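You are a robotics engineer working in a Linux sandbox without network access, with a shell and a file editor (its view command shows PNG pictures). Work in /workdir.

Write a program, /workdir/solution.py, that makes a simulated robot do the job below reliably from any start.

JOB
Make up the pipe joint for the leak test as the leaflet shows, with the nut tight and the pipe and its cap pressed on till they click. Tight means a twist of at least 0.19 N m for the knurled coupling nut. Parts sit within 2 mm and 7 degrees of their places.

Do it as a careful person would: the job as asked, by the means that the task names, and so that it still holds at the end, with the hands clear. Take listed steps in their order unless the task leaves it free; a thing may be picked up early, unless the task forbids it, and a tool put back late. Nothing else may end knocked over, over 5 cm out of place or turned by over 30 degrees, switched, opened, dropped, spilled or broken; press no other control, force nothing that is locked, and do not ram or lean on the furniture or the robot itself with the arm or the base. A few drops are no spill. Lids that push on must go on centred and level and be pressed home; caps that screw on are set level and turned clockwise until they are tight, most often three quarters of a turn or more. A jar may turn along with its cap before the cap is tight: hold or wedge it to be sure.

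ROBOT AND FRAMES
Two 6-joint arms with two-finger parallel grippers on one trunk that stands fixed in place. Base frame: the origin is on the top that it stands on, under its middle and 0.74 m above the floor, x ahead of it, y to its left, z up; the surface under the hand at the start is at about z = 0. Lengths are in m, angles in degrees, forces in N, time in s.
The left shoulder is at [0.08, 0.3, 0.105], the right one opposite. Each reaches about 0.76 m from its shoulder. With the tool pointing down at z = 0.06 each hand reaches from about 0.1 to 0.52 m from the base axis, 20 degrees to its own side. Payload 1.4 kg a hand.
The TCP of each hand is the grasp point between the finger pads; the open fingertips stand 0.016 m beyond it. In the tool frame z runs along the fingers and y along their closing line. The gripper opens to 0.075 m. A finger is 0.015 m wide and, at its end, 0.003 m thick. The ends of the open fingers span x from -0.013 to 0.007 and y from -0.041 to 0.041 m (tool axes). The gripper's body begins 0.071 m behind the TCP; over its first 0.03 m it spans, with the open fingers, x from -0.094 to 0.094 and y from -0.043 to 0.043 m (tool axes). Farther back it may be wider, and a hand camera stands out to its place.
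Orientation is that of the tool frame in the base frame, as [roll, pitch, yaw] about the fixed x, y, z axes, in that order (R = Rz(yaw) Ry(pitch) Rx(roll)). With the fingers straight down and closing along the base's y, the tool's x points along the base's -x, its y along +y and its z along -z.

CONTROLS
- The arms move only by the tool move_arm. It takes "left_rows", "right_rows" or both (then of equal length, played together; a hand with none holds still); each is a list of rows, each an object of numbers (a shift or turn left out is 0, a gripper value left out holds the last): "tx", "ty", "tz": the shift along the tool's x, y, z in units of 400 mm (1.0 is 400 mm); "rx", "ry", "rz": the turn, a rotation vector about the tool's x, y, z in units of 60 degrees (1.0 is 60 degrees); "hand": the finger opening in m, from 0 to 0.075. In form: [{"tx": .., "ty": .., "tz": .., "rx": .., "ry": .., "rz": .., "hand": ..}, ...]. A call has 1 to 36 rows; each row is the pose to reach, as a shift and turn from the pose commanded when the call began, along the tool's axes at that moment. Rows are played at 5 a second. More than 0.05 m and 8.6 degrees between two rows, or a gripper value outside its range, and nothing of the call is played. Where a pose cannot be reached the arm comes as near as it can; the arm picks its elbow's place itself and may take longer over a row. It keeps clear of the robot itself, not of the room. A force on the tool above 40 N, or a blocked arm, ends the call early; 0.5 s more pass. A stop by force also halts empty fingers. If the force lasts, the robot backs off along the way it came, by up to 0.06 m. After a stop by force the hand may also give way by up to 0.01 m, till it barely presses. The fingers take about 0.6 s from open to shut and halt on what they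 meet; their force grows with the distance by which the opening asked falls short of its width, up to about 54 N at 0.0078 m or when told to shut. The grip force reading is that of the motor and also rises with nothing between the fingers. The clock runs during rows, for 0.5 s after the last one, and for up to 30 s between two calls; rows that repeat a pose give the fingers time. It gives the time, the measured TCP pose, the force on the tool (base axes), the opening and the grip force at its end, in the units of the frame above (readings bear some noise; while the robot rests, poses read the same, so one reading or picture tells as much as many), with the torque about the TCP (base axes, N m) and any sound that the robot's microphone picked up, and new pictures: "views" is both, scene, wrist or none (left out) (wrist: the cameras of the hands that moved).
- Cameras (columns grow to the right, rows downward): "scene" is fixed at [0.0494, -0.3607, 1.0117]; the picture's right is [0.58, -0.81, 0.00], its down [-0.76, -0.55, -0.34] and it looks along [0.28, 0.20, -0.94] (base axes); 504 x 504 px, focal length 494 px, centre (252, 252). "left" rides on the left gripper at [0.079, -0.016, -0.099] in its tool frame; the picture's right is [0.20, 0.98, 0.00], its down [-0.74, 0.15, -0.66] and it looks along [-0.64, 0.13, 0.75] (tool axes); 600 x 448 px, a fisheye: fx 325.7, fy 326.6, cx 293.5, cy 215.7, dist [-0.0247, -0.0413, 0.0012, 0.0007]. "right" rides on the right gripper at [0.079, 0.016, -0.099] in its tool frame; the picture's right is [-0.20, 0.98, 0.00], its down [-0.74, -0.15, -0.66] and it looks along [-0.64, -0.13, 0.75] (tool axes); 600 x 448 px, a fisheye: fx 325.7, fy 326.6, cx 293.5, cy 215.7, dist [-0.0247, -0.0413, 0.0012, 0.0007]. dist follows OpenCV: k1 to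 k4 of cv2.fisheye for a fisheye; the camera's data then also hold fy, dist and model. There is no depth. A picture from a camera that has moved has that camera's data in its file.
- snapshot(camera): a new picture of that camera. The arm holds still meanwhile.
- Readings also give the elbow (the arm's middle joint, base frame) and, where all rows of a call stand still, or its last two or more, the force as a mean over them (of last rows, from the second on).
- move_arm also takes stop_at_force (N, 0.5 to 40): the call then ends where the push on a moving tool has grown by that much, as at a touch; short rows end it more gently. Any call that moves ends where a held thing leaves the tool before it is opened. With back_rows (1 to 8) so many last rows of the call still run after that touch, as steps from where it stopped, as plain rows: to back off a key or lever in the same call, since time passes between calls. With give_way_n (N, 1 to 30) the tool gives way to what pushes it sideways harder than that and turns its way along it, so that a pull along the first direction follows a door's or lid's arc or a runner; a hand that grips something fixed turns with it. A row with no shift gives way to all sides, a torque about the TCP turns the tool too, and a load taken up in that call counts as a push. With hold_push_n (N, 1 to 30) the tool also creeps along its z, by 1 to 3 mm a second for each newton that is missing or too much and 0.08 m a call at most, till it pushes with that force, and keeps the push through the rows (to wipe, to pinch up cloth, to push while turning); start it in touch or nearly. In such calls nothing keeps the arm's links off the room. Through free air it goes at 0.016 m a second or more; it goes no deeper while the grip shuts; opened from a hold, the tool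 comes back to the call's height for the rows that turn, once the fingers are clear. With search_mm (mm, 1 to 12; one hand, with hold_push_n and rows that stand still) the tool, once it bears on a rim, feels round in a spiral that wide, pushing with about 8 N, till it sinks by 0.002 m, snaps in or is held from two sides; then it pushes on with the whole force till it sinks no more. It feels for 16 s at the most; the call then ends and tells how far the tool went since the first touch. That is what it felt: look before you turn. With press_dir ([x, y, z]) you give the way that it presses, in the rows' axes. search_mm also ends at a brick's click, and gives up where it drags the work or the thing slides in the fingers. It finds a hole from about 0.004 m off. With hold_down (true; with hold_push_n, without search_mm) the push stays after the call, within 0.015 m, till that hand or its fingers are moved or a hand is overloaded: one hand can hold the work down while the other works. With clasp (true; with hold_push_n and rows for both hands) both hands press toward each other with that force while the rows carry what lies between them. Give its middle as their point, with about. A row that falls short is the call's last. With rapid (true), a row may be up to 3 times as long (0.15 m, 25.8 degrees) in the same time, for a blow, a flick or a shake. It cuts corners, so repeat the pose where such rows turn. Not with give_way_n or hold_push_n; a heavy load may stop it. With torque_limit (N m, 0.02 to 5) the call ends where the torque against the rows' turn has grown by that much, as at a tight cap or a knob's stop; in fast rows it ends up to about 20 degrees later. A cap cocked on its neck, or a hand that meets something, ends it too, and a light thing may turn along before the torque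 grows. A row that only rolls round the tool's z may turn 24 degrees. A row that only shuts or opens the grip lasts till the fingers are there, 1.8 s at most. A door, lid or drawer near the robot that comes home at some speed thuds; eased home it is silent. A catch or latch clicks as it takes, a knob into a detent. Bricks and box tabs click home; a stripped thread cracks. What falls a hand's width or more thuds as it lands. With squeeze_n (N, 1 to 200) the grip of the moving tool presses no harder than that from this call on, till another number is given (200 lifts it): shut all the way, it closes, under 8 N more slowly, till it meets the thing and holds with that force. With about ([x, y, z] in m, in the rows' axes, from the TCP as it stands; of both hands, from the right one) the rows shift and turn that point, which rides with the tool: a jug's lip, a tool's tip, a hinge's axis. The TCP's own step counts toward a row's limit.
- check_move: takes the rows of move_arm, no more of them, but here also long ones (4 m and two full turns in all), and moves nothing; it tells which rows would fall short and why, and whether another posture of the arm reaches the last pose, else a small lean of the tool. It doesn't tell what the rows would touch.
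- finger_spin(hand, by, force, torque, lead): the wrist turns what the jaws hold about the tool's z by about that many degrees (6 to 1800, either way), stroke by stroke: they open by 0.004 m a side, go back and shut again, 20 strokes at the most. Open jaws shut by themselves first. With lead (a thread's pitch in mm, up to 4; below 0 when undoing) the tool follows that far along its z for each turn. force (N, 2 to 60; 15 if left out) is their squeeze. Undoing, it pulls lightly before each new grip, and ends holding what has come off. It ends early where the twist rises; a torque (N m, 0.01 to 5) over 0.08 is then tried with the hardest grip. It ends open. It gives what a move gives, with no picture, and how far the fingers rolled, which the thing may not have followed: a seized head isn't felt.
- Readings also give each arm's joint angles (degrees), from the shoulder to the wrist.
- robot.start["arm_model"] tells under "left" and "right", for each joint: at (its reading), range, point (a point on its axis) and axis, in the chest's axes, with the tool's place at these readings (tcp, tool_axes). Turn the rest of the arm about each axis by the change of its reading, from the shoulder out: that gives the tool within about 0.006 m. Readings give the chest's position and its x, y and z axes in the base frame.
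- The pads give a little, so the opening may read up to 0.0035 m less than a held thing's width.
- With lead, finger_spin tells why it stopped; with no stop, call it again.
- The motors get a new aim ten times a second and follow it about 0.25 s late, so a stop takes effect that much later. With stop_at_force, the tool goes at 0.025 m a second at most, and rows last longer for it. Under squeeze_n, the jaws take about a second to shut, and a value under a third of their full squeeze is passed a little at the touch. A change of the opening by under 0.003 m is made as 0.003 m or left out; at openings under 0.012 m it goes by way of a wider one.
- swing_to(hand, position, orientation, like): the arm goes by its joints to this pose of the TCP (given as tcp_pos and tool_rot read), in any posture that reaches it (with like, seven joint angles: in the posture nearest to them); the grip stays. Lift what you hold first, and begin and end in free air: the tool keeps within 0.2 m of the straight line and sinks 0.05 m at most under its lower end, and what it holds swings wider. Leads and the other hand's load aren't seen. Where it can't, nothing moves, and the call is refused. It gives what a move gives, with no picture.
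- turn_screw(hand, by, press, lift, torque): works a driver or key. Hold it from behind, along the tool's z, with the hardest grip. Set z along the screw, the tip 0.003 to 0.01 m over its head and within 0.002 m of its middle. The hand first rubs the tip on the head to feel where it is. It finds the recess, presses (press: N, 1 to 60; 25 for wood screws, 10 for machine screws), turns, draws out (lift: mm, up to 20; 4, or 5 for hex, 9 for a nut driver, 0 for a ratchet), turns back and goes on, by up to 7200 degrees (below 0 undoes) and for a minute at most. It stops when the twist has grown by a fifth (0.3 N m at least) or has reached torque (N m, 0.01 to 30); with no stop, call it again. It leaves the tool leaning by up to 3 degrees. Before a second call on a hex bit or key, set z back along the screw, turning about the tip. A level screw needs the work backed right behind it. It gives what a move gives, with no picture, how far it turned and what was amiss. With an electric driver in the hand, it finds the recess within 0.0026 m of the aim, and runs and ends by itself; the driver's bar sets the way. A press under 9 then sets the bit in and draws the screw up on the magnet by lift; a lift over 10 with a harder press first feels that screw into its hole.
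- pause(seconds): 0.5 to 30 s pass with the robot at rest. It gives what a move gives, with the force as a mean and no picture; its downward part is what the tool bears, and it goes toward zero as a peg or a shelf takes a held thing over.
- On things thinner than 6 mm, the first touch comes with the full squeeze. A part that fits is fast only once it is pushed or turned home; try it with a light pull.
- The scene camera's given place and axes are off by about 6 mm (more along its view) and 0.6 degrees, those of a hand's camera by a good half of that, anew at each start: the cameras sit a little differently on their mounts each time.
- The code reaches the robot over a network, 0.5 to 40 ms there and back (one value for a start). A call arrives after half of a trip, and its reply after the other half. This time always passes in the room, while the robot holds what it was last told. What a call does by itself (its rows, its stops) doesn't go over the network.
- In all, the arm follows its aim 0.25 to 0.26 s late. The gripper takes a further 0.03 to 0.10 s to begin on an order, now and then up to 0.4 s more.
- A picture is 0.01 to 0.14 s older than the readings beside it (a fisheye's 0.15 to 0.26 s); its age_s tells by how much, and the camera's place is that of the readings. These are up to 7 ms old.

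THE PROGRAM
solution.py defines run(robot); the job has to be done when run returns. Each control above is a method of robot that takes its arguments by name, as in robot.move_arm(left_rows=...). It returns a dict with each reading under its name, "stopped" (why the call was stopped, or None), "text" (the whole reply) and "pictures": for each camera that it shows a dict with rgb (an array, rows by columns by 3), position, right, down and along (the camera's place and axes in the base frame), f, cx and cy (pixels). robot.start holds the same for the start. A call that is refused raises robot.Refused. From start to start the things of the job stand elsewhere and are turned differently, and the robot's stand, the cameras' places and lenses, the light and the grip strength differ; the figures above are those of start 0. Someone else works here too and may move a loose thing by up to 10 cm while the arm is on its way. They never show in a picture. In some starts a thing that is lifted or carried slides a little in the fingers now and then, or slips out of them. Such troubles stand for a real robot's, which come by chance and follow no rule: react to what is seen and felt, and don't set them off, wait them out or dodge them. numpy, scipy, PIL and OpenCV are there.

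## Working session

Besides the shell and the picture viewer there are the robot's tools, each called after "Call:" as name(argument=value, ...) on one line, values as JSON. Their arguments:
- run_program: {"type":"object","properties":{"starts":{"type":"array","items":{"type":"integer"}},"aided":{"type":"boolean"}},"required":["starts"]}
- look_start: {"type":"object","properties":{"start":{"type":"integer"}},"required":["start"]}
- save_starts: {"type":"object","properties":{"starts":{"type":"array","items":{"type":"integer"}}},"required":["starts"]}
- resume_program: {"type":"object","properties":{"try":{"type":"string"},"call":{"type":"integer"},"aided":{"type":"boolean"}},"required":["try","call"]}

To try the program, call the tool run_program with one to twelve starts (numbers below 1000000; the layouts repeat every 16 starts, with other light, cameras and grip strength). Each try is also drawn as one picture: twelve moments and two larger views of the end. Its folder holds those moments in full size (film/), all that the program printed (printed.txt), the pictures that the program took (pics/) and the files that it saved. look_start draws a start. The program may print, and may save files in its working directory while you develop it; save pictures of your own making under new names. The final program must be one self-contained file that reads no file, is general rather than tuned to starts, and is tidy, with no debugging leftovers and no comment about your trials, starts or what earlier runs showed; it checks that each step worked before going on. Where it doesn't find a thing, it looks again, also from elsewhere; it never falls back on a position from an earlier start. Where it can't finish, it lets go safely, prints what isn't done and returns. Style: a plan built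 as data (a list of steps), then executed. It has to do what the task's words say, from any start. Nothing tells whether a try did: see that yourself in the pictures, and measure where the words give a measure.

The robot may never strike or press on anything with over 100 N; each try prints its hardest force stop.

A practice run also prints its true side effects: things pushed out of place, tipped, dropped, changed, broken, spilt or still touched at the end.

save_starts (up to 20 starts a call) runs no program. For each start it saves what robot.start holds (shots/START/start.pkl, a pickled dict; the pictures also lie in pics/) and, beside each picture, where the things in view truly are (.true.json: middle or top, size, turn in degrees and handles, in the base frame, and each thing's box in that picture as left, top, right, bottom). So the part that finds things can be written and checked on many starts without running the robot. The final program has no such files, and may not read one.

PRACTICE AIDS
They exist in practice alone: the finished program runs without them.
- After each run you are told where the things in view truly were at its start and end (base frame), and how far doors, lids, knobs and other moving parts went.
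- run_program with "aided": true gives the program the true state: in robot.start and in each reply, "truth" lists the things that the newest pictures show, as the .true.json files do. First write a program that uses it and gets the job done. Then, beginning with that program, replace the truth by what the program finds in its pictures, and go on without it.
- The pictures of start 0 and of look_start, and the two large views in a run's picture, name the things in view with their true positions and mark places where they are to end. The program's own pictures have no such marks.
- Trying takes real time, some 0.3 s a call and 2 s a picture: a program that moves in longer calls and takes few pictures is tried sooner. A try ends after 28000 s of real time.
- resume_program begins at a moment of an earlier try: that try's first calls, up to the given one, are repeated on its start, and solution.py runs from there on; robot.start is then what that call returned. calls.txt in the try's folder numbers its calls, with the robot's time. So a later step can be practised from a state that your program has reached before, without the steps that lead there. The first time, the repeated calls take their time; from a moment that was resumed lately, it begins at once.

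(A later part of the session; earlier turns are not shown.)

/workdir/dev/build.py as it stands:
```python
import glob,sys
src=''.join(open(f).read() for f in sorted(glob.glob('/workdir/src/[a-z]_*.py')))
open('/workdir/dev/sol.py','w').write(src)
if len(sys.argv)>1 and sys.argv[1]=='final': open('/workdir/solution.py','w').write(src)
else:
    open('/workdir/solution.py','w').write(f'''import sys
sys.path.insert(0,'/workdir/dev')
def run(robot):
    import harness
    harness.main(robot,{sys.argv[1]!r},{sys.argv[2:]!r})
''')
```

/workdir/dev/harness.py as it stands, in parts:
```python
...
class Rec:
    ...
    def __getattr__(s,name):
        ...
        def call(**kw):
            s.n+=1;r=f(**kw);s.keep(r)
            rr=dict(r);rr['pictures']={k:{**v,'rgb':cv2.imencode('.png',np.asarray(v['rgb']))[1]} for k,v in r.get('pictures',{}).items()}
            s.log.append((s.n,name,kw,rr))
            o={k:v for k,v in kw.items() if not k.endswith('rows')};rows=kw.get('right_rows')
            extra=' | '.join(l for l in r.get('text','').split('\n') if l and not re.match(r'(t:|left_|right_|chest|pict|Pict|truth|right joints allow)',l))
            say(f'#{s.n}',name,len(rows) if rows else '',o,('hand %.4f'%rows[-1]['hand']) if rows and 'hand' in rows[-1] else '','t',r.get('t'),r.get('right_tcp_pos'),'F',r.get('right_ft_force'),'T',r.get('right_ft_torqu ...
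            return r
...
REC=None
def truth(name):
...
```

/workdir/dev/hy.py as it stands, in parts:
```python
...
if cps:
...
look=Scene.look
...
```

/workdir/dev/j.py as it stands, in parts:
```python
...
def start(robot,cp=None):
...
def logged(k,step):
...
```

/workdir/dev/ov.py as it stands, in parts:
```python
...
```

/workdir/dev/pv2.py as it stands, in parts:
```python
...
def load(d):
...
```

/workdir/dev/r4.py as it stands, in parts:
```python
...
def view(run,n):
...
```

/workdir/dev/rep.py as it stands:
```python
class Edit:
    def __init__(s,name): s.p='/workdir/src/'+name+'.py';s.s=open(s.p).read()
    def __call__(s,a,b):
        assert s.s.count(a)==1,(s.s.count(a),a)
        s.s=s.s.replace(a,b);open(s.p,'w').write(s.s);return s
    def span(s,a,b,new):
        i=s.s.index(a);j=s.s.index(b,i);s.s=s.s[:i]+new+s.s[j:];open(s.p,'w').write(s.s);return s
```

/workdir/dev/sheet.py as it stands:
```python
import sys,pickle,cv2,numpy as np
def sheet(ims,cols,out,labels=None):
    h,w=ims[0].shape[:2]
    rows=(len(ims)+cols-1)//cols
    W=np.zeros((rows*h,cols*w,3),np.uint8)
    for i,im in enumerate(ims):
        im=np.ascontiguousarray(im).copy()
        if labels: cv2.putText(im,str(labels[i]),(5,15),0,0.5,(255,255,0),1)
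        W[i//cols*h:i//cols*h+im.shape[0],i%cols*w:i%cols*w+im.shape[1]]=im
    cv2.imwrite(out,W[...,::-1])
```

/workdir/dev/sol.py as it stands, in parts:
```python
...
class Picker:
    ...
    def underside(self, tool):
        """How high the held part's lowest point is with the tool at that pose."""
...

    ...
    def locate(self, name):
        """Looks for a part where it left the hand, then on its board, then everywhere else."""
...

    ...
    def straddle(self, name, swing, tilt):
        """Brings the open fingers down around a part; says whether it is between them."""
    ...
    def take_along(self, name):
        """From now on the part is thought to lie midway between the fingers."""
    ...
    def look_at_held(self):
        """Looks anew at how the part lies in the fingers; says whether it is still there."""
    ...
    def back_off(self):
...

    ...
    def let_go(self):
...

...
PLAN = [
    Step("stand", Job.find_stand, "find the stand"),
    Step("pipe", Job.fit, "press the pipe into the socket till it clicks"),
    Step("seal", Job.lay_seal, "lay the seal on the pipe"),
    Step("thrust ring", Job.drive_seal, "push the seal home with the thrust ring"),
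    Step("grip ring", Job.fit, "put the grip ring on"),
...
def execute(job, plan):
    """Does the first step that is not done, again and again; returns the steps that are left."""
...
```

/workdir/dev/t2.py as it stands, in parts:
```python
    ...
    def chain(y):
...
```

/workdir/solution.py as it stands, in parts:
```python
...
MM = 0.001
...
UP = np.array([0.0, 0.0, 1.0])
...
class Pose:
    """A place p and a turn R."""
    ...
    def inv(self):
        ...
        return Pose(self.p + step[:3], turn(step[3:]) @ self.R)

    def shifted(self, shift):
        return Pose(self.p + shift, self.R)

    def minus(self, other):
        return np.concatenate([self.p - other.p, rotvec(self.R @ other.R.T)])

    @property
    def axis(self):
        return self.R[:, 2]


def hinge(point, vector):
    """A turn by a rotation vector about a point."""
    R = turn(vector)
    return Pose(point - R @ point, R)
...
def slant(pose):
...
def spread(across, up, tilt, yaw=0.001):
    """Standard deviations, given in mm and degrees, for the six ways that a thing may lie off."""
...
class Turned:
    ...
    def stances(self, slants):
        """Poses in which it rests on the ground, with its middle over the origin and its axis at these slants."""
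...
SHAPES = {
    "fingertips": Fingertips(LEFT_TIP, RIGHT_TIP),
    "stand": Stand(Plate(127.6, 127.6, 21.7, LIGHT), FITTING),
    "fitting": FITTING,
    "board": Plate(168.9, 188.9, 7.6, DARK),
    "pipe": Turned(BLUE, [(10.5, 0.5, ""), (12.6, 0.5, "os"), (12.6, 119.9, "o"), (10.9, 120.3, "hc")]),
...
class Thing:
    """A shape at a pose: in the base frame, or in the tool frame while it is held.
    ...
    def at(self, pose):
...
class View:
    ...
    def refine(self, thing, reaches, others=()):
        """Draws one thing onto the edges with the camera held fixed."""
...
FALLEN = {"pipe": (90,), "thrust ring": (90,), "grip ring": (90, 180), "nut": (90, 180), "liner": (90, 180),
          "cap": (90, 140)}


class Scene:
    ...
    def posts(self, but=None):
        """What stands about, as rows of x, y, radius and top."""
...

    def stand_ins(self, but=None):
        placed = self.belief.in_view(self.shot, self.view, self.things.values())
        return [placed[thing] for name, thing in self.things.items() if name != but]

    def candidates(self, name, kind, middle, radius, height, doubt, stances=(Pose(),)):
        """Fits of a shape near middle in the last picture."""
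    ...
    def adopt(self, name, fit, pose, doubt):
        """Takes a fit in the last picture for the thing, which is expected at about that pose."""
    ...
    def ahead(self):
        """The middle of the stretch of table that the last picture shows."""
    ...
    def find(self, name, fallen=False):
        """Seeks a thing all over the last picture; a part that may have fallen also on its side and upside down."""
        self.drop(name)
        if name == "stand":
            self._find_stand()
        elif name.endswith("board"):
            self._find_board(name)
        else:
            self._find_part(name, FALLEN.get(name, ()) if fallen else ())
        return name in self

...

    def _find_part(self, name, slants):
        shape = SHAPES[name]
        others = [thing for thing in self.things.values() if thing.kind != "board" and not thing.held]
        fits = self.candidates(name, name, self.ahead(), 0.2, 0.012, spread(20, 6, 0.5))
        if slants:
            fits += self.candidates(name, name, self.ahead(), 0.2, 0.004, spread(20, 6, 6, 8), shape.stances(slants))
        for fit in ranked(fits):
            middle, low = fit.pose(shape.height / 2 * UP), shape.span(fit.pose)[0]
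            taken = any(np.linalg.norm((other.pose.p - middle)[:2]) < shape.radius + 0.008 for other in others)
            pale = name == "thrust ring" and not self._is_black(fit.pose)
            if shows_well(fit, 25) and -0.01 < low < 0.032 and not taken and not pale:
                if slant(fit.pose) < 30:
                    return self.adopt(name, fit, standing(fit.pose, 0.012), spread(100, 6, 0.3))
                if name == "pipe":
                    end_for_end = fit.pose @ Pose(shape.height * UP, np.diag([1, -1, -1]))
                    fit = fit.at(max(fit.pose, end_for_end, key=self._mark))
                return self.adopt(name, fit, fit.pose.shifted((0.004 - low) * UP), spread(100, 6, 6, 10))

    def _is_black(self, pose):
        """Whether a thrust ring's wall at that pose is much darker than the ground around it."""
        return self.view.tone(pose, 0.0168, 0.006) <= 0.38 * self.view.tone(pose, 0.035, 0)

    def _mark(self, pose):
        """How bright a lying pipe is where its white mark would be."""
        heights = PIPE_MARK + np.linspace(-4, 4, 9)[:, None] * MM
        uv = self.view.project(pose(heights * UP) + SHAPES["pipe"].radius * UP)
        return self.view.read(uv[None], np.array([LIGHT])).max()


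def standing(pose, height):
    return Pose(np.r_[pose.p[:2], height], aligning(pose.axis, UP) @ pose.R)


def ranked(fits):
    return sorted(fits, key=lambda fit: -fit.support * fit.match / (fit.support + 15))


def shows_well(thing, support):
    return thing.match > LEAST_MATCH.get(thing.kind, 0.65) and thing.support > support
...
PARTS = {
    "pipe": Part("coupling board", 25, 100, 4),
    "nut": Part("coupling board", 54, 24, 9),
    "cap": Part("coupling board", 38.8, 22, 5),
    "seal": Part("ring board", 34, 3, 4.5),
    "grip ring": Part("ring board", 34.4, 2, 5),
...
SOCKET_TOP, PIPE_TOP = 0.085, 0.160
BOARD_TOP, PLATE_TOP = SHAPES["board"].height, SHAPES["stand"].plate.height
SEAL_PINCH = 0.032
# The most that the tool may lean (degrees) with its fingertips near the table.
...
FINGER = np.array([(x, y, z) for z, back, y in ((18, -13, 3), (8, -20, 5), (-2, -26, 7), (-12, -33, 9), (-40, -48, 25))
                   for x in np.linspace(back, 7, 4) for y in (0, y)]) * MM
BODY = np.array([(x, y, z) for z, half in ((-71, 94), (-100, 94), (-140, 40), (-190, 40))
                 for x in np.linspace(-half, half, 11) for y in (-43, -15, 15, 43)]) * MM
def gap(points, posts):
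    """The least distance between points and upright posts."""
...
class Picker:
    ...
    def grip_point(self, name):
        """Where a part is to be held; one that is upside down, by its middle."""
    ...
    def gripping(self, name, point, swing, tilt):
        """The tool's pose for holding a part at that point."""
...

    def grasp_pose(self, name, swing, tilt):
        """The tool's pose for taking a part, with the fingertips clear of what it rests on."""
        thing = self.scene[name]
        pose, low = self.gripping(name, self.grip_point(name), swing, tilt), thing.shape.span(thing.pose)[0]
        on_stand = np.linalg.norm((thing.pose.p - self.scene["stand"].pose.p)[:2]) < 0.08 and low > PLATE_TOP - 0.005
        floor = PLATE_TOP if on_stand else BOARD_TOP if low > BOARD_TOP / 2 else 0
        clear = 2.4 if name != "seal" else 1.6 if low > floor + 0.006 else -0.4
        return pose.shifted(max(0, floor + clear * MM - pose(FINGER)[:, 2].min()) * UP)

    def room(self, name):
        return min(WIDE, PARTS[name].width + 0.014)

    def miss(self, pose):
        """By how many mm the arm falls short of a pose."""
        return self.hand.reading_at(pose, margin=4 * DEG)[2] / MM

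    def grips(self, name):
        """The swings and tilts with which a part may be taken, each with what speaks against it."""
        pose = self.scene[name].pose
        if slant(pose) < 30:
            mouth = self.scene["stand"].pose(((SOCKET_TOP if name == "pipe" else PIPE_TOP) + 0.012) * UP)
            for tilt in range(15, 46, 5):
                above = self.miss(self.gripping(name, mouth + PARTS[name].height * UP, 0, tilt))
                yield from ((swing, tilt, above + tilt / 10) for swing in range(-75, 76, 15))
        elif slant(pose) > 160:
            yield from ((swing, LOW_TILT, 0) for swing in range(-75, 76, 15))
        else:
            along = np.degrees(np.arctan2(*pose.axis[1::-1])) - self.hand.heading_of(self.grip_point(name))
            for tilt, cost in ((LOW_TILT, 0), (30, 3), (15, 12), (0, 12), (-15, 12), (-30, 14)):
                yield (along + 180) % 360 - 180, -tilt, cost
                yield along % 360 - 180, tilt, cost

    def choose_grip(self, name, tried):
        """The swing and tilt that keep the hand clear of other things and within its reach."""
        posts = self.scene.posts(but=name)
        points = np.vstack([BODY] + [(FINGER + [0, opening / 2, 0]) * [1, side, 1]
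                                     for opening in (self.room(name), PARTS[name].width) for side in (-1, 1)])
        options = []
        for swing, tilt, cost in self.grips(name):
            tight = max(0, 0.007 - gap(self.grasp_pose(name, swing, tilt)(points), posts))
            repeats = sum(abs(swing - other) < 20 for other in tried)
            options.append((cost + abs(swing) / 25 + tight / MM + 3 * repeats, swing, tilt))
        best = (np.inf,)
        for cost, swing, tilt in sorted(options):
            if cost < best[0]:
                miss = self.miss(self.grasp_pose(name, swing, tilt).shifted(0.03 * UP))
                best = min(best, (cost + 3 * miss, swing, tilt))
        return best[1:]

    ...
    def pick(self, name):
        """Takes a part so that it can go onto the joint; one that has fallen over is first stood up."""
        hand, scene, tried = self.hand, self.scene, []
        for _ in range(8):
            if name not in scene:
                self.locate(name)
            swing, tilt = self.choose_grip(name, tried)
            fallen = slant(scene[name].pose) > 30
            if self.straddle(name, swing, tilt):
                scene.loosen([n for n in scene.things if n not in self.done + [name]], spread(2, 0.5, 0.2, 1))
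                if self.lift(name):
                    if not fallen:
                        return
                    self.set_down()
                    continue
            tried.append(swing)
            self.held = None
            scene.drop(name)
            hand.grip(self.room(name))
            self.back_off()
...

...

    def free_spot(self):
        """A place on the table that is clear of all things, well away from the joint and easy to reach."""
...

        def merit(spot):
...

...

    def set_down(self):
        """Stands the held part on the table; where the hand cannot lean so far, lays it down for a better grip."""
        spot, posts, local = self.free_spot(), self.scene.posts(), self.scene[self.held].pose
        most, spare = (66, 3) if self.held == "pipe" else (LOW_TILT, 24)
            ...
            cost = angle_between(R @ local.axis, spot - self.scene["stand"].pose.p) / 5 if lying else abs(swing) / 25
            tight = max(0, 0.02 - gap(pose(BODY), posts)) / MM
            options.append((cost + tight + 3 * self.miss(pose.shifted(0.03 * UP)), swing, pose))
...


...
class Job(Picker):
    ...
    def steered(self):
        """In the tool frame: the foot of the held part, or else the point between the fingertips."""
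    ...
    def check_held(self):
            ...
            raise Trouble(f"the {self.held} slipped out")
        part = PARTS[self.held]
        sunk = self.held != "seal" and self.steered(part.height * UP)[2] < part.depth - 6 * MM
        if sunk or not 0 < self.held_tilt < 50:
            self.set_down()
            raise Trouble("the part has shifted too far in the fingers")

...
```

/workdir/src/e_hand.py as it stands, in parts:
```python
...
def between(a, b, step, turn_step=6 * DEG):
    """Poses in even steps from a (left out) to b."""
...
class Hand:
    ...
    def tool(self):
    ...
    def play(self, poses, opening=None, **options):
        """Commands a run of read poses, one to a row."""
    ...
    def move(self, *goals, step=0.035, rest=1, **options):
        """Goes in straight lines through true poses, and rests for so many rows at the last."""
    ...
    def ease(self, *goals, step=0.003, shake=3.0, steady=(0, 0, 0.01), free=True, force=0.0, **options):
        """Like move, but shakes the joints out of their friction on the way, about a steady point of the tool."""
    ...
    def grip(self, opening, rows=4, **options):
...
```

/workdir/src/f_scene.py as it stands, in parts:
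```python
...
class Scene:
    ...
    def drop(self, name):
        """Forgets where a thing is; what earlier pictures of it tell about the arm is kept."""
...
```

```bash
cd /workdir/dev; cp -r ../src src67; cp ../solution.py sol67.py; python - <<'E'
from rep import Edit
e=Edit('f_scene')
e('''          "cap": (90, 140)}
''','''          "cap": (90, 140), "seal": (30,)}
# From this slant on, a part is taken to lean on something.
LEANING = 10
# The leaflet leans back behind the stand: how far behind its foot is at the least, and how far it spreads sideways.
LEAFLET_FOOT, LEAFLET_SPREAD = 0.125, 0.26
''')
e('''    def stand_ins(self, but=None):
''','''    def obstacles(self, but=None):
        """The posts, with more for the leaflet and for the arm's base."""
        x, y, _ = self["stand"].pose.p
        leaflet = [(x + LEAFLET_FOOT + 0.7 * top, y + side * LEAFLET_SPREAD, 0.025, top)
                   for top in (0.04, 0.1, 0.16, 0.22) for side in np.linspace(-0.9, 0.9, 15)]
        return np.vstack([self.posts(but), leaflet, (*self.hand.chain.points[0, :2], 0.06, 0.13)])

    def ground(self, points):
        """The height of the table, or of a plate on it, under each point."""
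        heights = np.zeros(len(points))
        for thing in self.things.values():
            plate = getattr(thing.shape, "plate", thing.shape)
            if isinstance(plate, Plate):
                over = (np.abs(thing.pose.inv()(points)[:, :2]) < plate.half + 0.002).all(1)
                heights = np.maximum(heights, plate.height * over)
        return heights

    def stand_ins(self, but=None):
''')
e('''            self._find_part(name, FALLEN.get(name, ()) if fallen else ())''','''            self._find_part(name, FALLEN[name] if fallen else ())''')
e.span('''    def _find_part(self, name, slants):''','''    def _is_black''','''    def _find_part(self, name, slants):
        shape = SHAPES[name]
        fits = self.candidates(name, name, self.ahead(), 0.2, 0.012, spread(20, 6, 0.5))
        if slants:
            fits += self.candidates(name, name, self.ahead(), 0.2, 0.004, spread(20, 6, 6, 8), shape.stances(slants))
        fits += [self._leaning(fit) for fit in ranked(fits)[:3]]
        for fit in ranked(fits):
            if shows_well(fit, 25) and self._plausible(fit):
                if slant(fit.pose) < LEANING:
                    return self.adopt(name, fit, standing(fit.pose, 0.012), spread(100, 6, 0.3))
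                if name == "pipe" and slant(fit.pose) > 45:
                    end_for_end = fit.pose @ Pose(shape.height * UP, np.diag([1, -1, -1]))
                    fit = fit.at(max(fit.pose, end_for_end, key=self._mark))
                resting = fit.pose.shifted((0.004 - shape.span(fit.pose)[0]) * UP)
                return self.adopt(name, fit, resting, spread(100, 6, 6, 10))

    def _leaning(self, fit):
        """A fit drawn anew with its slant left free; it has to match all the better for that."""
        free = Thing(fit.kind, fit.pose, spread(20, 6, 15, 15))
        self.view.refine(free, (5, 4, 3, 2, 2), self.stand_ins())
        free.match -= 0.17
        return free

    def _plausible(self, fit):
        """Whether a part could truly be where it was fitted."""
        middle, low = fit.pose(fit.shape.height / 2 * UP), fit.shape.span(fit.pose)[0]
        taken = any(np.linalg.norm((other.pose.p - middle)[:2]) < fit.shape.radius + 0.008
                    for other in self.things.values() if other.kind != "board" and not other.held)
        pale = fit.kind == "thrust ring" and not self._is_black(fit.pose)
        return -0.01 < low < 0.032 and not (taken or pale or self._on_leaflet(middle))

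    def _on_leaflet(self, point):
        """Whether the line of sight to a point meets the leaflet, whose drawings look like parts."""
        eye, foot = self.view.pose.p, self["stand"].pose.p + [LEAFLET_FOOT, 0, 0]
        side = np.interp(foot[0], [eye[0], point[0]], [eye[1], point[1]]) - foot[1]
        return point[0] > foot[0] and abs(side) < LEAFLET_SPREAD

''')
e=Edit('g_job')
e('''BOARD_TOP, PLATE_TOP = SHAPES["board"].height, SHAPES["stand"].plate.height
''','''BOARD_TOP = SHAPES["board"].height
''')
e.span('''    def grasp_pose(self, name, swing, tilt):''','''    def room(self, name):''','''    def grasp_pose(self, name, swing, tilt):
        """The tool's pose for taking a part, with the fingertips clear of what is under them."""
        point = self.grip_point(name)
        pose = self.gripping(name, point, swing, tilt)
        fingers = pose(self.fingers(name))
        floor = np.maximum(self.scene.ground(fingers), BOARD_TOP * (self.lowest(name) > BOARD_TOP / 2))
        clear = 2.4 if name != "seal" else 1.6 if point[2] > floor.max() + 0.008 else -0.4
        return pose.shifted(max(0, (floor + clear * MM - fingers[:, 2]).max()) * UP)

    def lowest(self, name):
        return SHAPES[name].span(self.scene[name].pose)[0]

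    def fingers(self, name):
        """Points on both fingers, opened for a part and shut on it."""
        return np.vstack([(FINGER + [0, opening / 2, 0]) * [1, side, 1]
                          for opening in (self.room(name), PARTS[name].width) for side in (-1, 1)])

''')
e('''        if slant(pose) < 30:
            mouth''','''        if slant(pose) < LEANING:
            mouth''')
e('''        elif slant(pose) > 160:''','''        elif slant(pose) > 180 - LEANING:''')
e.span('''        posts = self.scene.posts(but=name)
        points = np.vstack([BODY]''','''            repeats =''','''        obstacles, fingers, options = self.scene.obstacles(but=name), self.fingers(name), []
        for swing, tilt, cost in self.grips(name):
            pose = self.grasp_pose(name, swing, tilt)
            tight = max(0, 0.007 - gap(pose(np.vstack([BODY, fingers])), obstacles))
            tight += max(0, self.scene.ground(pose(fingers[fingers[:, 2] > 0])).max() - self.lowest(name) - 0.003)
''')
e('''            fallen = slant(scene[name].pose) > 30
''','')
e('''                    if not fallen:
                        return
''','''                    if self.handy:
                        return
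''')
e('''    def free_spot(self):''','''    @property
    def handy(self):
        """Whether the held part lies so in the fingers that it can go onto the joint."""
        part = PARTS[self.held]
        sunk = self.held != "seal" and self.scene[self.held].pose(part.height * UP)[2] < part.depth - 6 * MM
        return 4 < self.held_tilt < 50 and not sunk

    def free_spot(self):''')
e('''        spot, posts, local = self.free_spot(), self.scene.posts(), self.scene[self.held].pose''','''        spot, obstacles, local = self.free_spot(), self.scene.obstacles(), self.scene[self.held].pose''')
e('''gap(pose(BODY), posts)) / MM''','''gap(pose(BODY), obstacles)) / MM''')
e=Edit('h_joint')
e('''        part = PARTS[self.held]
        sunk = self.held != "seal" and self.steered(part.height * UP)[2] < part.depth - 6 * MM
        if sunk or not 0 < self.held_tilt < 50:
''','''        if not self.handy:
''')
E
grep -n "PLATE_TOP" ../src/*.py; python build.py final; (timeout 550 python same.py 066_77 > s1.txt 2>&1 &  timeout 550 python same.py 066_80 > s2.txt 2>&1; wait); tail -n 4 s1.txt s2.txt
```

```text
==> s1.txt <==
The joint is made up: pipe and cap have clicked, and the nut is tight.
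606 606 worst row difference 0

==> s2.txt <==
Trouble with the step 'push the liner into the pipe': the liner slipped out.
The joint is made up: pipe and cap have clicked, and the nut is tight.
640 640 worst row difference 0
```

Call:
save_starts(starts=[91,95,89])

```text
shots/91: start.pkl, pics/000_scene.true.json, pics/000_right.true.json, pics/000_left.true.json
shots/95: start.pkl, pics/000_scene.true.json, pics/000_right.true.json, pics/000_left.true.json
shots/89: start.pkl, pics/000_scene.true.json, pics/000_right.true.json, pics/000_left.true.json
```

```bash
cd /workdir/dev; sed -n 135,156p ../runs/067_start91/calls.txt | tr '\n' ';'; echo; sed -n 100,135p ../runs/067_start95/calls.txt | tr '\n' ';'; cat > x13.py <<'E'
"""from a snapshot of an unaided try: x13.run START LAST DONE..."""
from harness import *
import j,harness as H
def run(robot,start,last,*done):
    st=pickle.load(open(f'/workdir/shots/{start}/start.pkl','rb'))
    r=robot.pause(seconds=0.5)
    robot.start={**st,**r,'pictures':robot.snapshot(camera='right')['pictures']}
    job=j.start(robot);job.done=[d.replace('_',' ') for d in done]
    left=execute(job,[j.logged(k,s) for k,s in enumerate(PLAN) if k<=int(last)])
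    print('left',[s.name for s in left])
E
python build.py x13.run 91 2 pipe
```

```text
135 188.3 s move_arm;136 189.3 s pause;137 189.3 s snapshot;138 192.9 s move_arm;139 193.9 s pause;140 193.9 s snapshot;141 197.7 s pause;142 197.7 s snapshot;143 201.6 s move_arm;144 203.2 s move_arm;145 204.7 s move_arm;146 205.7 s pause;147 205.7 s snapshot;148 207.7 s move_arm;149 208.7 s pause;150 208.7 s snapshot;151 211.7 s move_arm;152 212.7 s pause;153 212.7 s snapshot;154 217.1 s move_arm;155 218.1 s pause;156 218.1 s snapshot;
100 131.8 s move_arm;101 132.7 s move_arm;102 133.8 s move_arm;103 134.9 s move_arm;104 136.2 s move_arm;105 137.3 s move_arm;106 138.5 s move_arm;107 139.6 s move_arm;108 145.5 s move_arm;109 146.6 s move_arm;110 147.8 s move_arm;111 148.9 s move_arm;112 154.8 s move_arm;113 157.7 s move_arm;114 158.7 s pause;115 158.7 s snapshot;116 162.4 s move_arm;117 164.4 s move_arm;118 166.1 s move_arm;119 167.6 s move_arm;120 170.2 s move_arm;121 171.2 s pause;122 171.2 s snapshot;123 174.2 s move_arm;124 175.2 s pause;125 175.2 s snapshot;126 178.2 s move_arm;127 179.2 s pause;128 179.2 s snapshot;129 182.2 s move_arm;130 183.2 s pause;131 183.3 s snapshot;132 186.2 s move_arm;133 187.2 s pause;134 187.3 s snapshot;135 190.3 s move_arm;
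```

Call:
resume_program(try="067_start91", call=147, aided=true)

```text
start 91: the program ran to its end; ended at 1216 s after 669 calls; force stops 0; side effects: none; picture: runs/069_start91/film.png
truly, at the start (base frame, m): fitting stand middle [0.38, -0.2, 0.043], turned -90.0 degrees; rubber seal middle [0.35, 0.04, 0.023], turned -90.0 degrees; thrust ring middle [0.35, 0.12, 0.022], turned -90.0 degrees; grip ring middle [0.44, 0.04, 0.023], turned -90.0 degrees; pipe liner middle [0.453, 0.136, 0.022], turned -65.0 degrees; marked pipe middle [0.425, -0.511, 0.068], turned -69.0 degrees; knurled coupling nut middle [0.359, -0.529, 0.029], turned 3.0 degrees; push-on cap middle [0.339, -0.44, 0.031], turned 56.0 degrees; coupling board middle [0.364, -0.491, 0.014], turned -69.0 degrees; ring board middle [0.395, 0.08, 0.012], turned -90.0 degrees
truly, at the end (base frame, m): fitting stand middle [0.38, -0.2, 0.043], turned -90.0 degrees; rubber seal middle [0.32, -0.052, 0.016], turned 149.0 degrees; thrust ring middle [0.35, 0.12, 0.022], turned -90.0 degrees; grip ring middle [0.441, 0.04, 0.023], turned -90.0 degrees; pipe liner middle [0.453, 0.136, 0.022], turned -65.0 degrees; marked pipe middle [0.367, -0.2, 0.1], turned -23.0 degrees; knurled coupling nut middle [0.359, -0.529, 0.029], turned 3.0 degrees; push-on cap middle [0.339, -0.44, 0.031], turned 56.0 degrees; ring board middle [0.396, 0.08, 0.012], turned -90.0 degrees; pipe joint leaflet middle [0.607, -0.199, 0.133], turned -90.0 degrees; coupling board middle [0.364, -0.491, 0.014], turned -69.0 degrees
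Trouble with the step 'lay the seal on the pipe': the seal could not be picked up.
Trouble with the step 'lay the seal on the pipe': the seal could not be picked up.
Trouble with the step 'lay the seal on the pipe': the seal could not be picked up.
Trouble with the step 'lay the seal on the pipe': the seal could not be picked up.
left ['seal']
```

```bash
cd /workdir/dev; python l2.py 069_91 15 110 | cut -c1-190
```

```text
#15 10 z192.8 F2,0,1 o74.8/0 @17 | sta.10/14 pip.05/7
#18 13 z206.3 F1,-0,2 o74.8/0 @20 | sta.15/11
  > find stand -> True
#21 8 z189.0 F-2,-1,-2 o74.8/0 @23 | sta.82/139 pip.97/117
#24 9 z184.1 F1,0,1 o74.8/0 @26 | sta.77/109 pip.95/124
#27 10 z188.7 F-2,-1,-1 o74.8/0 @29 | sta.82/106 pip.95/121
    pipeT(367 -200 z40 t0 y-23) stand
== checkpoint 0 call 29
===== 2 lay the seal on the pipe lag [0. 0. 0. 0. 0. 0.]
  > search seal -> False
#30 10 z197.7 F-1,-2,-1 o74.8/0 @32 | sta.73/78 pip1.00/69
  > find ring board -> True
  > find seal -> True
  > find grip ring -> True
  > find liner -> True
  > find thrust ring -> True
#33 5 z178.6 F-1,-1,0 o74.8/0 @35 | sta.80/20 sea1.00/77 gri1.00/46 lin.92/36 thr.51/43
  > survey seal -> True
  > choose_grip seal -> (np.float64(46.86294368917126), 30)
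#36 9 z75.4 F0,0,1 o74.8/0 @38 | sea.95/122 gri1.00/96 thr.66/67
#39 11 h48.0 z53.4 F-1,0,1 o47.9/0 @41 | sea.98/138 gri.97/99 thr.65/68
#42 16 z22.7 F0,-0,2 o47.9/0 @44 | sea.83/133 gri.75/43 thr.68/74
  > straddle seal 46.86294368917126 30 -> True
#45 4 h31.0 z22.7 F1,1,2 o30.8/0
#46 2 h37.5 z22.5 F-0,0,1 o37.8/0
#47 3 h32.0 z22.4 F1,0,1 o31.9/1
#48 12 z39.3 F-2,-1,-2 o31.9/0 @51 | seal loc [ 6.1 -. 15.3] tilt 29.9 foot [ 46.4 187.7 23.9] T(354 -9 z-2 t26 y-105)
#52 6 z27.7 F-1,-1,2 o31.9/0
  > lift seal -> False
#53 4 h48.0 z24.9 F-1,-2,0 o47.9/0
#54 5 z51.5 F-0,-0,-1 o47.9/0
#55 4 h75.0 z51.9 F-0,-0,-1 o75.0/0
  > search seal -> False
#56 12 z196.5 F0,-2,-2 o75.0/0 @58 | sta.70/75 pip1.00/71
  > find ring board -> True
  > find seal -> True
  > find grip ring -> True
  > find liner -> True
  > find thrust ring -> True
#59 5 z178.4 F-0,-1,0 o75.0/0 @61 | sta.83/19 sea1.00/81 gri1.00/53 lin.92/36 thr.51/44
  > survey seal -> True
  > choose_grip seal -> (-45, 15)
#62 14 z60.6 F0,0,0 o75.0/0 @64 | sta.74/118 pip.92/12 sea.98/129 lin.88/49 thr.75/101
#65 11 h48.0 z38.3 F-0,0,-1 o47.9/0 @67 | sta.70/61 sea.92/137 lin.85/48 thr.73/69
#68 14 z16.6 F-0,-0,1 o47.9/0 @70 | sta.63/39 sea.56/93 lin.88/53 thr.74/52
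  > straddle seal -45 15 -> True
#71 4 h31.0 z16.7 F0,1,-0 o31.1/1
#72 2 h37.5 z16.7 F-0,0,0 o37.8/0
#73 3 h32.0 z16.7 F0,-1,0 o32.2/2
#74 12 z34.8 F-0,-0,-2 o31.9/0 @76 | sea.03/5 seal loc [ 2.6 -. 15.6] tilt .4 foot [ 12.7 166.6 17.4 ] T(328 -36 z0 t180 y85)
#77 6 z21.6 F0,-1,3 o31.9/0
  > lift seal -> False
#78 4 h48.0 z20.7 F1,-0,0 o47.9/0
#79 5 z48.3 F0,-1,-0 o47.9/0
#80 4 h75.0 z48.5 F1,-1,-0 o75.0/0
  > search seal -> False
#81 14 z196.6 F1,-2,-1 o75.0/0 @83 | sta.69/75 pip.98/85
  > find ring board -> True
  > find seal -> True
  > find grip ring -> True
  > find liner -> True
  > find thrust ring -> True
#84 6 z178.6 F-1,-2,-1 o75.0/0 @86 | sta.80/20 sea1.00/77 gri1.00/43 lin.90/35 thr.48/41
  > survey seal -> True
  > choose_grip seal -> (-75, 15)
#87 19 z60.5 F2,3,1 o75.0/0 @90 | sta.73/37 sea.88/115 gri1.00/97
#91 11 h48.0 z38.1 F-0,-0,0 o47.9/0 @93 | sta.72/31 sea.72/108 gri1.00/101
#94 14 z17.4 F-0,0,1 o47.9/0 @96 | sta.62/25 sea.57/93 gri1.00/109
  > straddle seal -75 15 -> True
#97 4 h31.0 z17.4 F-0,-0,0 o31.1/1
#98 2 h37.5 z17.4 F0,0,1 o37.0/0
#99 3 h32.0 z17.4 F0,-0,1 o32.2/0
#100 12 z35.3 F0,-0,-1 o32.2/0 @102 | seal loc [ 3.4 -. 16.0] tilt .5 foot [ 15.9 166.2 17.2] T(331 -37 z0 t180 y67)
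#103 6 z21.8 F1,1,3 o32.2/0
  > lift seal -> False
#104 4 h48.0 z18.1 F1,1,0 o48.2/0
#105 5 z44.8 F-1,0,-1 o48.2/0
#106 4 h75.0 z45.9 F1,1,-0 o75.0/0
  > search seal -> False
#107 19 z194.8 F0,-1,-1 o75.0/0 @109 | sta.71/77 pip.99/81
  > find ring board -> True
  > find seal -> False
  > find grip ring -> True
  > find liner -> True
  > find thrust ring -> True
#110 6 z177.9 F-1,-2,-1 o75.0/0
```

```bash
cd /workdir/dev; cat tl.py; python tl.py 069_91 seal 36 106; python ov.py 069_91 c 41 44 51 67 70 76 96 102; ls -d ../runs/05[2-9]* ../runs/06[0-5]*
```

```text
import sys,pickle,glob,numpy as np
run=sorted(glob.glob('/workdir/runs/%03d_start%s'%(int(sys.argv[1].split('_')[0]),sys.argv[1].split('_')[1])))[0]
st,L=pickle.load(open(run+'/log.pkl','rb'));a,b=int(sys.argv[3]),int(sys.argv[4]);last=None
for n,name,kw,r in L:
    if a<=n<=b and name=='move_arm':
        t=[t for t in r.get('truth',[]) if t['name'].endswith(sys.argv[2])]
        s='(%.0f %.0f %.0f t%d y%.0f)'%(*np.array(t[0]['centre'])*1e3,t[0]['tilt'],t[0]['yaw']) if t else ''
        if s!=last: print(n,np.round(np.array(r['right_tcp_pos'])*1e3),np.round(r['right_tool_rot']),np.round(r['right_ft_force']),'o%.1f'%(r['right_opening']*1e3),s)
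        last=s
36 [357. -13.  75.] [178.  28. -90.] [0. 0. 1.] o74.8 (355 -7 10 t31 y-107)
42 [359. -12.  23.] [178.  28. -89.] [ 0. -0.  2.] o47.9 (355 -7 10 t30 y-106)
45 [359. -12.  23.] [178.  28. -89.] [1. 1. 2.] o30.8 (356 -8 10 t29 y-106)
46 [359. -12.  22.] [178.  28. -89.] [-0.  0.  1.] o37.8 (356 -8 9 t29 y-106)
47 [359. -12.  22.] [178.  28. -89.] [1. 0. 1.] o31.9 (356 -8 9 t28 y-106)
48 [358. -14.  39.] [178.  28. -90.] [-2. -1. -2.] o31.9 (354 -9 9 t26 y-105)
53 [359. -13.  25.] [178.  28. -90.] [-1. -2.  0.] o47.9 (328 -37 3 t180 y85)
71 [331. -42.  17.] [-178.   13.  180.] [ 0.  1. -0.] o31.1 (328 -36 3 t180 y85)
74 [330. -43.  35.] [-178.   13. -180.] [-0. -0. -2.] o31.9 
77 [331. -41.  22.] [-178.   14. -180.] [ 0. -1.  3.] o31.9 (327 -37 3 t180 y85)
78 [332. -41.  21.] [-178.   13. -180.] [ 1. -0.  0.] o47.9 
97 [334. -42.  17.] [-177.   14.  150.] [-0. -0.  0.] o31.1 (331 -37 3 t180 y66)
99 [334. -43.  17.] [-177.   15.  150.] [ 0. -0.  1.] o32.2 (331 -37 3 t180 y67)
100 [334. -42.  35.] [-177.   14.  150.] [ 0. -0. -1.] o32.2 
103 [335. -42.  22.] [-178.   15.  150.] [1. 1. 3.] o32.2 (329 -38 3 t180 y73)
104 [334. -42.  18.] [-177.   15.  150.] [1. 1. 0.] o48.2 (320 -52 16 t90 y149)
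../runs/052_start67
../runs/053_start70
../runs/054_start67
../runs/055_start71
../runs/055_start72
../runs/056_start71
../runs/056_start72
../runs/057_start72
../runs/061_start71
../runs/062_start71
../runs/063_start60
../runs/064_start60
../runs/065_start72
```

View /workdir/pics/o.png

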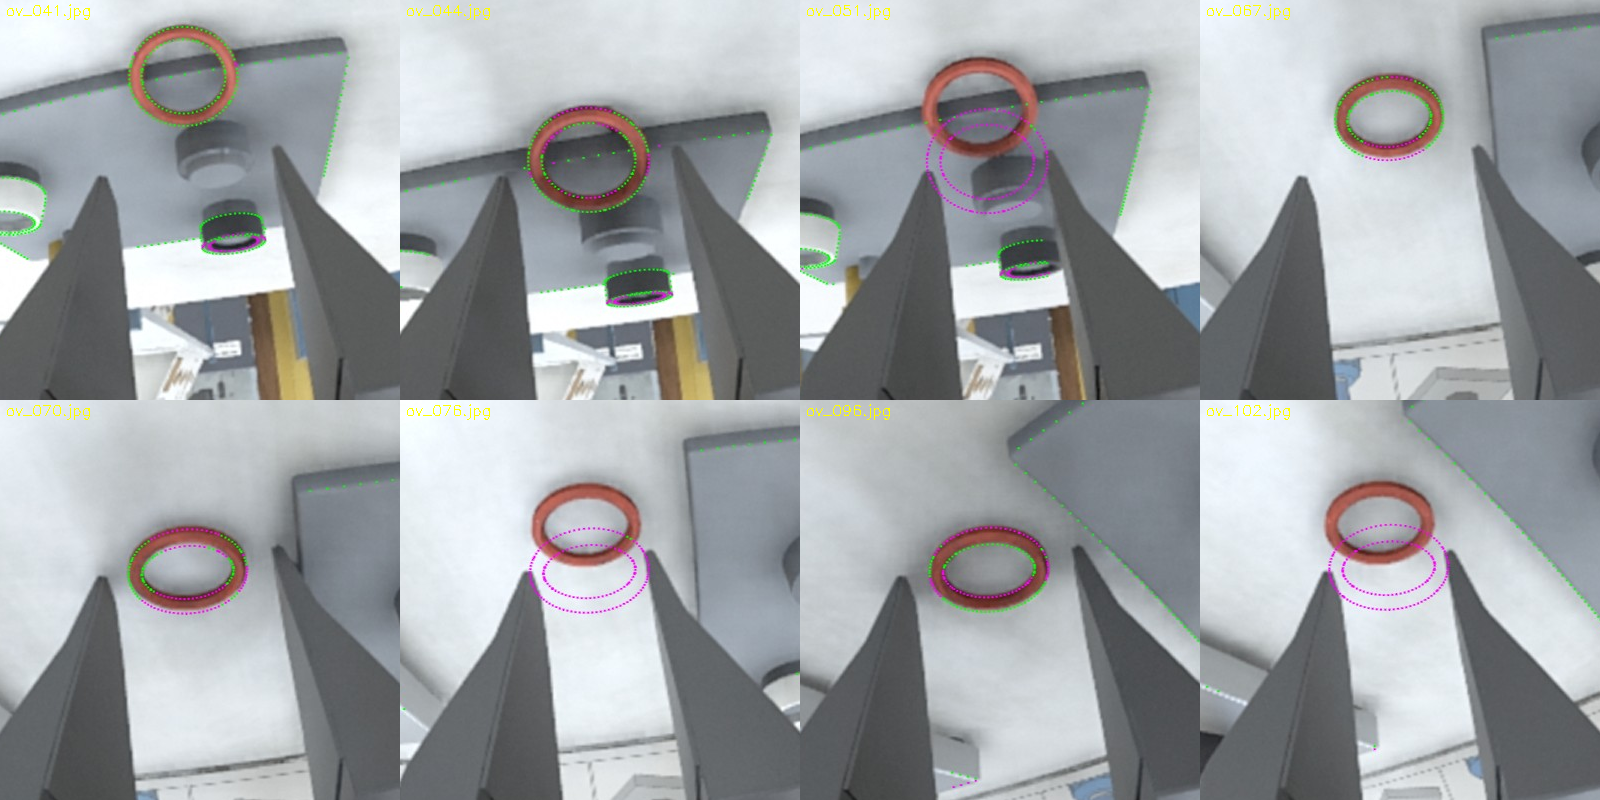

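```bash
cd /workdir/dev; python hy.py 069_91 67; sed -n 212,218p ../runs/069_start91/calls.txt; cat > x14.py <<'E'
"""flat seal picks"""
from harness import *
import j,harness as H
def T():
    t=H.REC.truth['rubber seal'];return '(%.0f %.0f %.0f t%d) %s'%(*np.array(t['centre'])*1e3,t['tilt'],np.array(t['size'])*1e3)
def run(robot,*sets):
    job=j.start(robot,'069_start91/cp_n67.pkl');hand,sc=job.hand,job.scene
    for s in sets:
        pinch,push,tilt=map(float,s.split(','))
        swing=-45
        if 'seal' not in sc: job.left_at['seal']=np.array(H.REC.truth['rubber seal']['centre']);job.locate('seal')
        if slant(sc['seal'].pose)>10: print('not flat');return
        if not job.straddle('seal',swing,tilt): print(s,'no straddle');sc.drop('seal');job.back_off();continue
        z0=hand.tool(FINGER)[:,2].min()
        if push:
            hand.ease(job.grasp_pose('seal',swing,tilt).shifted(-push*MM*UP),free=False);sc.look()
        z1=hand.tool(FINGER)[:,2].min();f=hand.force[2]
        hand.grip(pinch*MM);o=hand.opening;sq=hand.squeeze
        job.take_along('seal');low=hand.command
        hand.play(between(low,low.shifted(0.022*UP),0.002)+[low.shifted(0.022*UP)])
        ok=job.look_at_held();a=T();m=sc['seal'].match;loc=sc['seal'].pose(3*MM*UP)*1e3;ht=job.held_tilt
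        b=''
        if ok:
            here=hand.tool;hand.move(here.shifted(0.08*UP),here.shifted([-0.08,0,0.08]),here.shifted(0.08*UP),here);job.look_at_held();b=T()
            hand.ease(job.hand.tool.shifted((0.001-job.underside(hand.tool))*UP),free=False)
        job.let_go();job.back_off()
        print(s,'tips %.1f>%.1f F%.0f o%.1f/%.1f'%(z0*1e3,z1*1e3,f,o*1e3,sq),ok,'%.2f'%m,loc,'%.0f'%ht,a,b[:22])
E
python build.py x14.run 30,0,15 32,2,15 30,2,15 28,2,15 31,3,15 29,1,15 26,1,15 30,2,5 30,2,30
```

```text
saved 67 None ['pipe', 'stand']
212 292.8 s move_arm
213 293.8 s pause
214 293.8 s snapshot
215 297.3 s move_arm
216 298.3 s pause
217 298.4 s snapshot
218 300.1 s move_arm
```

Call:
resume_program(try="069_start91", call=214, aided=true)

```text
start 91: the program ran to its end; ended at 774 s after 269 calls; force stops 0; side effects: none; picture: runs/070_start91/film.png
truly, at the start (base frame, m): fitting stand middle [0.38, -0.2, 0.043], turned -90.0 degrees; rubber seal middle [0.35, 0.04, 0.023], turned -90.0 degrees; thrust ring middle [0.35, 0.12, 0.022], turned -90.0 degrees; grip ring middle [0.44, 0.04, 0.023], turned -90.0 degrees; pipe liner middle [0.453, 0.136, 0.022], turned -65.0 degrees; marked pipe middle [0.425, -0.511, 0.068], turned -69.0 degrees; knurled coupling nut middle [0.359, -0.529, 0.029], turned 3.0 degrees; push-on cap middle [0.339, -0.44, 0.031], turned 56.0 degrees; coupling board middle [0.364, -0.491, 0.014], turned -69.0 degrees; ring board middle [0.395, 0.08, 0.012], turned -90.0 degrees
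truly, at the end (base frame, m): fitting stand middle [0.38, -0.2, 0.043], turned -90.0 degrees; rubber seal middle [0.322, -0.045, 0.003], turned 74.0 degrees; thrust ring middle [0.35, 0.12, 0.022], turned -90.0 degrees; grip ring middle [0.441, 0.04, 0.023], turned -90.0 degrees; pipe liner middle [0.453, 0.136, 0.022], turned -65.0 degrees; marked pipe middle [0.367, -0.2, 0.1], turned -23.0 degrees; knurled coupling nut middle [0.359, -0.529, 0.029], turned 3.0 degrees; push-on cap middle [0.339, -0.44, 0.031], turned 56.0 degrees; ring board middle [0.396, 0.08, 0.012], turned -90.0 degrees; pipe joint leaflet middle [0.607, -0.199, 0.133], turned -90.0 degrees
30,0,15 tips 0.0>0.0 F-1 o30.2/1.4 True 0.83 [ 7.32 -0.55 33.96] 14 (327 -38 3 t180) [34. 34.  5.] (327 -38 3 t180) [34. 
32,2,15 tips 0.1>-0.1 F0 o31.9/1.0 True 0.79 [ 7.2   0.11 30.87] 18 (327 -38 3 t180) [34. 34.  5.] (327 -38 3 t180) [34. 
30,2,15 tips 0.1>0.1 F0 o30.2/1.2 True 0.76 [ 7.62  0.   30.12] 18 (326 -39 3 t180) [34. 34.  5.] (326 -39 3 t180) [34. 
28,2,15 tips 0.4>0.2 F2 o28.0/1.2 True 0.83 [ 6.74  1.14 29.56] 18 (326 -38 3 t180) [34. 34.  5.] (326 -38 3 t180) [34. 
31,3,15 tips 0.2>0.3 F2 o31.1/0.7 True 0.68 [ 7.12 -0.05 29.71] 15 (326 -38 3 t180) [34. 34.  5.] (326 -38 3 t180) [34. 
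29,1,15 tips 0.3>0.1 F1 o29.1/0.0 True 0.73 [ 7.3  -0.29 30.43] 15 (326 -39 3 t180) [34. 34.  5.] (326 -39 3 t180) [34. 
26,1,15 tips 0.6>0.5 F2 o26.3/1.3 True 0.72 [ 7.87 -0.76 30.98] 15 (326 -40 3 t180) [34. 34.  5.] (326 -40 3 t180) [34. 
30,2,5 tips -0.2>-0.0 F2 o30.2/0.7 True 0.79 [ 1.32 -0.08 30.91] 4 (324 -42 3 t180) [34. 34.  5.] (324 -42 3 t180) [34. 
30,2,30 tips 0.7>0.5 F2 o30.2/0.7 True 0.83 [14.19 -0.17 26.89] 30 (322 -45 3 t180) [34. 34.  5.] (322 -45 3 t180) [34.
```

```bash
cd /workdir; ls; ls dev src; wc -l src/*; cat solution.py | head -20
```

```text
__pycache__
dev
pics
runs
shots
solution.py
src
start0
dev:
__pycache__
base.py
build.py
bundle.py
cal.py
cam.py
cov.py
errm.py
ev.py
fit_003_start3.pkl
fit_004_start1.pkl
fit_004_start10.pkl
fit_004_start7.pkl
fitb1.0_003_start3.pkl
fitb1.0_004_start1.pkl
fitb1.0_004_start10.pkl
fitb1.0_004_start7.pkl
fitb1.1_003_start3.pkl
fitb1.1_004_start1.pkl
fitb1.1_004_start10.pkl
fitb1.1_004_start7.pkl
fitb2.2_003_start3.pkl
fitb2.2_004_start1.pkl
fitb2.2_004_start10.pkl
fitb2.2_004_start7.pkl
harness.py
hy.py
j.py
kin.py
l2.py
lag_040_start1.pkl
lag_040_start10.pkl
lag_040_start11.pkl
lag_040_start12.pkl
lag_040_start13.pkl
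lag_040_start14.pkl
lag_040_start15.pkl
lag_040_start18.pkl
lag_040_start6.pkl
lag_040_start7.pkl
lag_040_start8.pkl
lag_040_start9.pkl
lagfit.py
ld.py
ld2.py
lg.sh
lib.py
o1.txt
o2.txt
off.py
osc.py
ov.py
p1.py
p2.py
p3.py
pc.py
pn.py
pv.py
pv2.py
pv_51_59.pkl
pv_51_60.pkl
pv_51_61.pkl
pv_51_62.pkl
pv_51_63.pkl
pv_51_64.pkl
pv_51_65.pkl
pv_51_66.pkl
pv_51_68.pkl
pv_51_69.pkl
pv_51_70.pkl
pv_52_67.pkl
r1.py
r2.py
r3.py
r4.py
raw.py
reach.py
reach2.py
rep.py
rr.py
s1.txt
s2.txt
same.py
sheet.py
sl.py
sm.py
sol.py
sol40.py
sol46.py
sol50.py
sol51.py
sol67.py
src40
src52
src65
src67
st.py
t1.py
t2.py
t3.py
t4.py
t5.py
th.py
tl.py
tr.py
x1.py
x10.py
x11.py
x12.py
x13.py
x14.py
x2.py
x3.py
x4.py
x5.py
x6.py
x7.py
x8.py
x9.py

src:
a_head.py
b_shapes.py
c_vision.py
d_belief.py
e_hand.py
f_scene.py
g_job.py
h_joint.py
  114 src/a_head.py
  240 src/b_shapes.py
  269 src/c_vision.py
  196 src/d_belief.py
  171 src/e_hand.py
  219 src/f_scene.py
  365 src/g_job.py
  388 src/h_joint.py
 1962 total
import sys
sys.path.insert(0,'/workdir/dev')
def run(robot):
    import harness
    harness.main(robot,'x14.run',['30,0,15', '32,2,15', '30,2,15', '28,2,15', '31,3,15', '29,1,15', '26,1,15', '30,2,5', '30,2,30'])
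```

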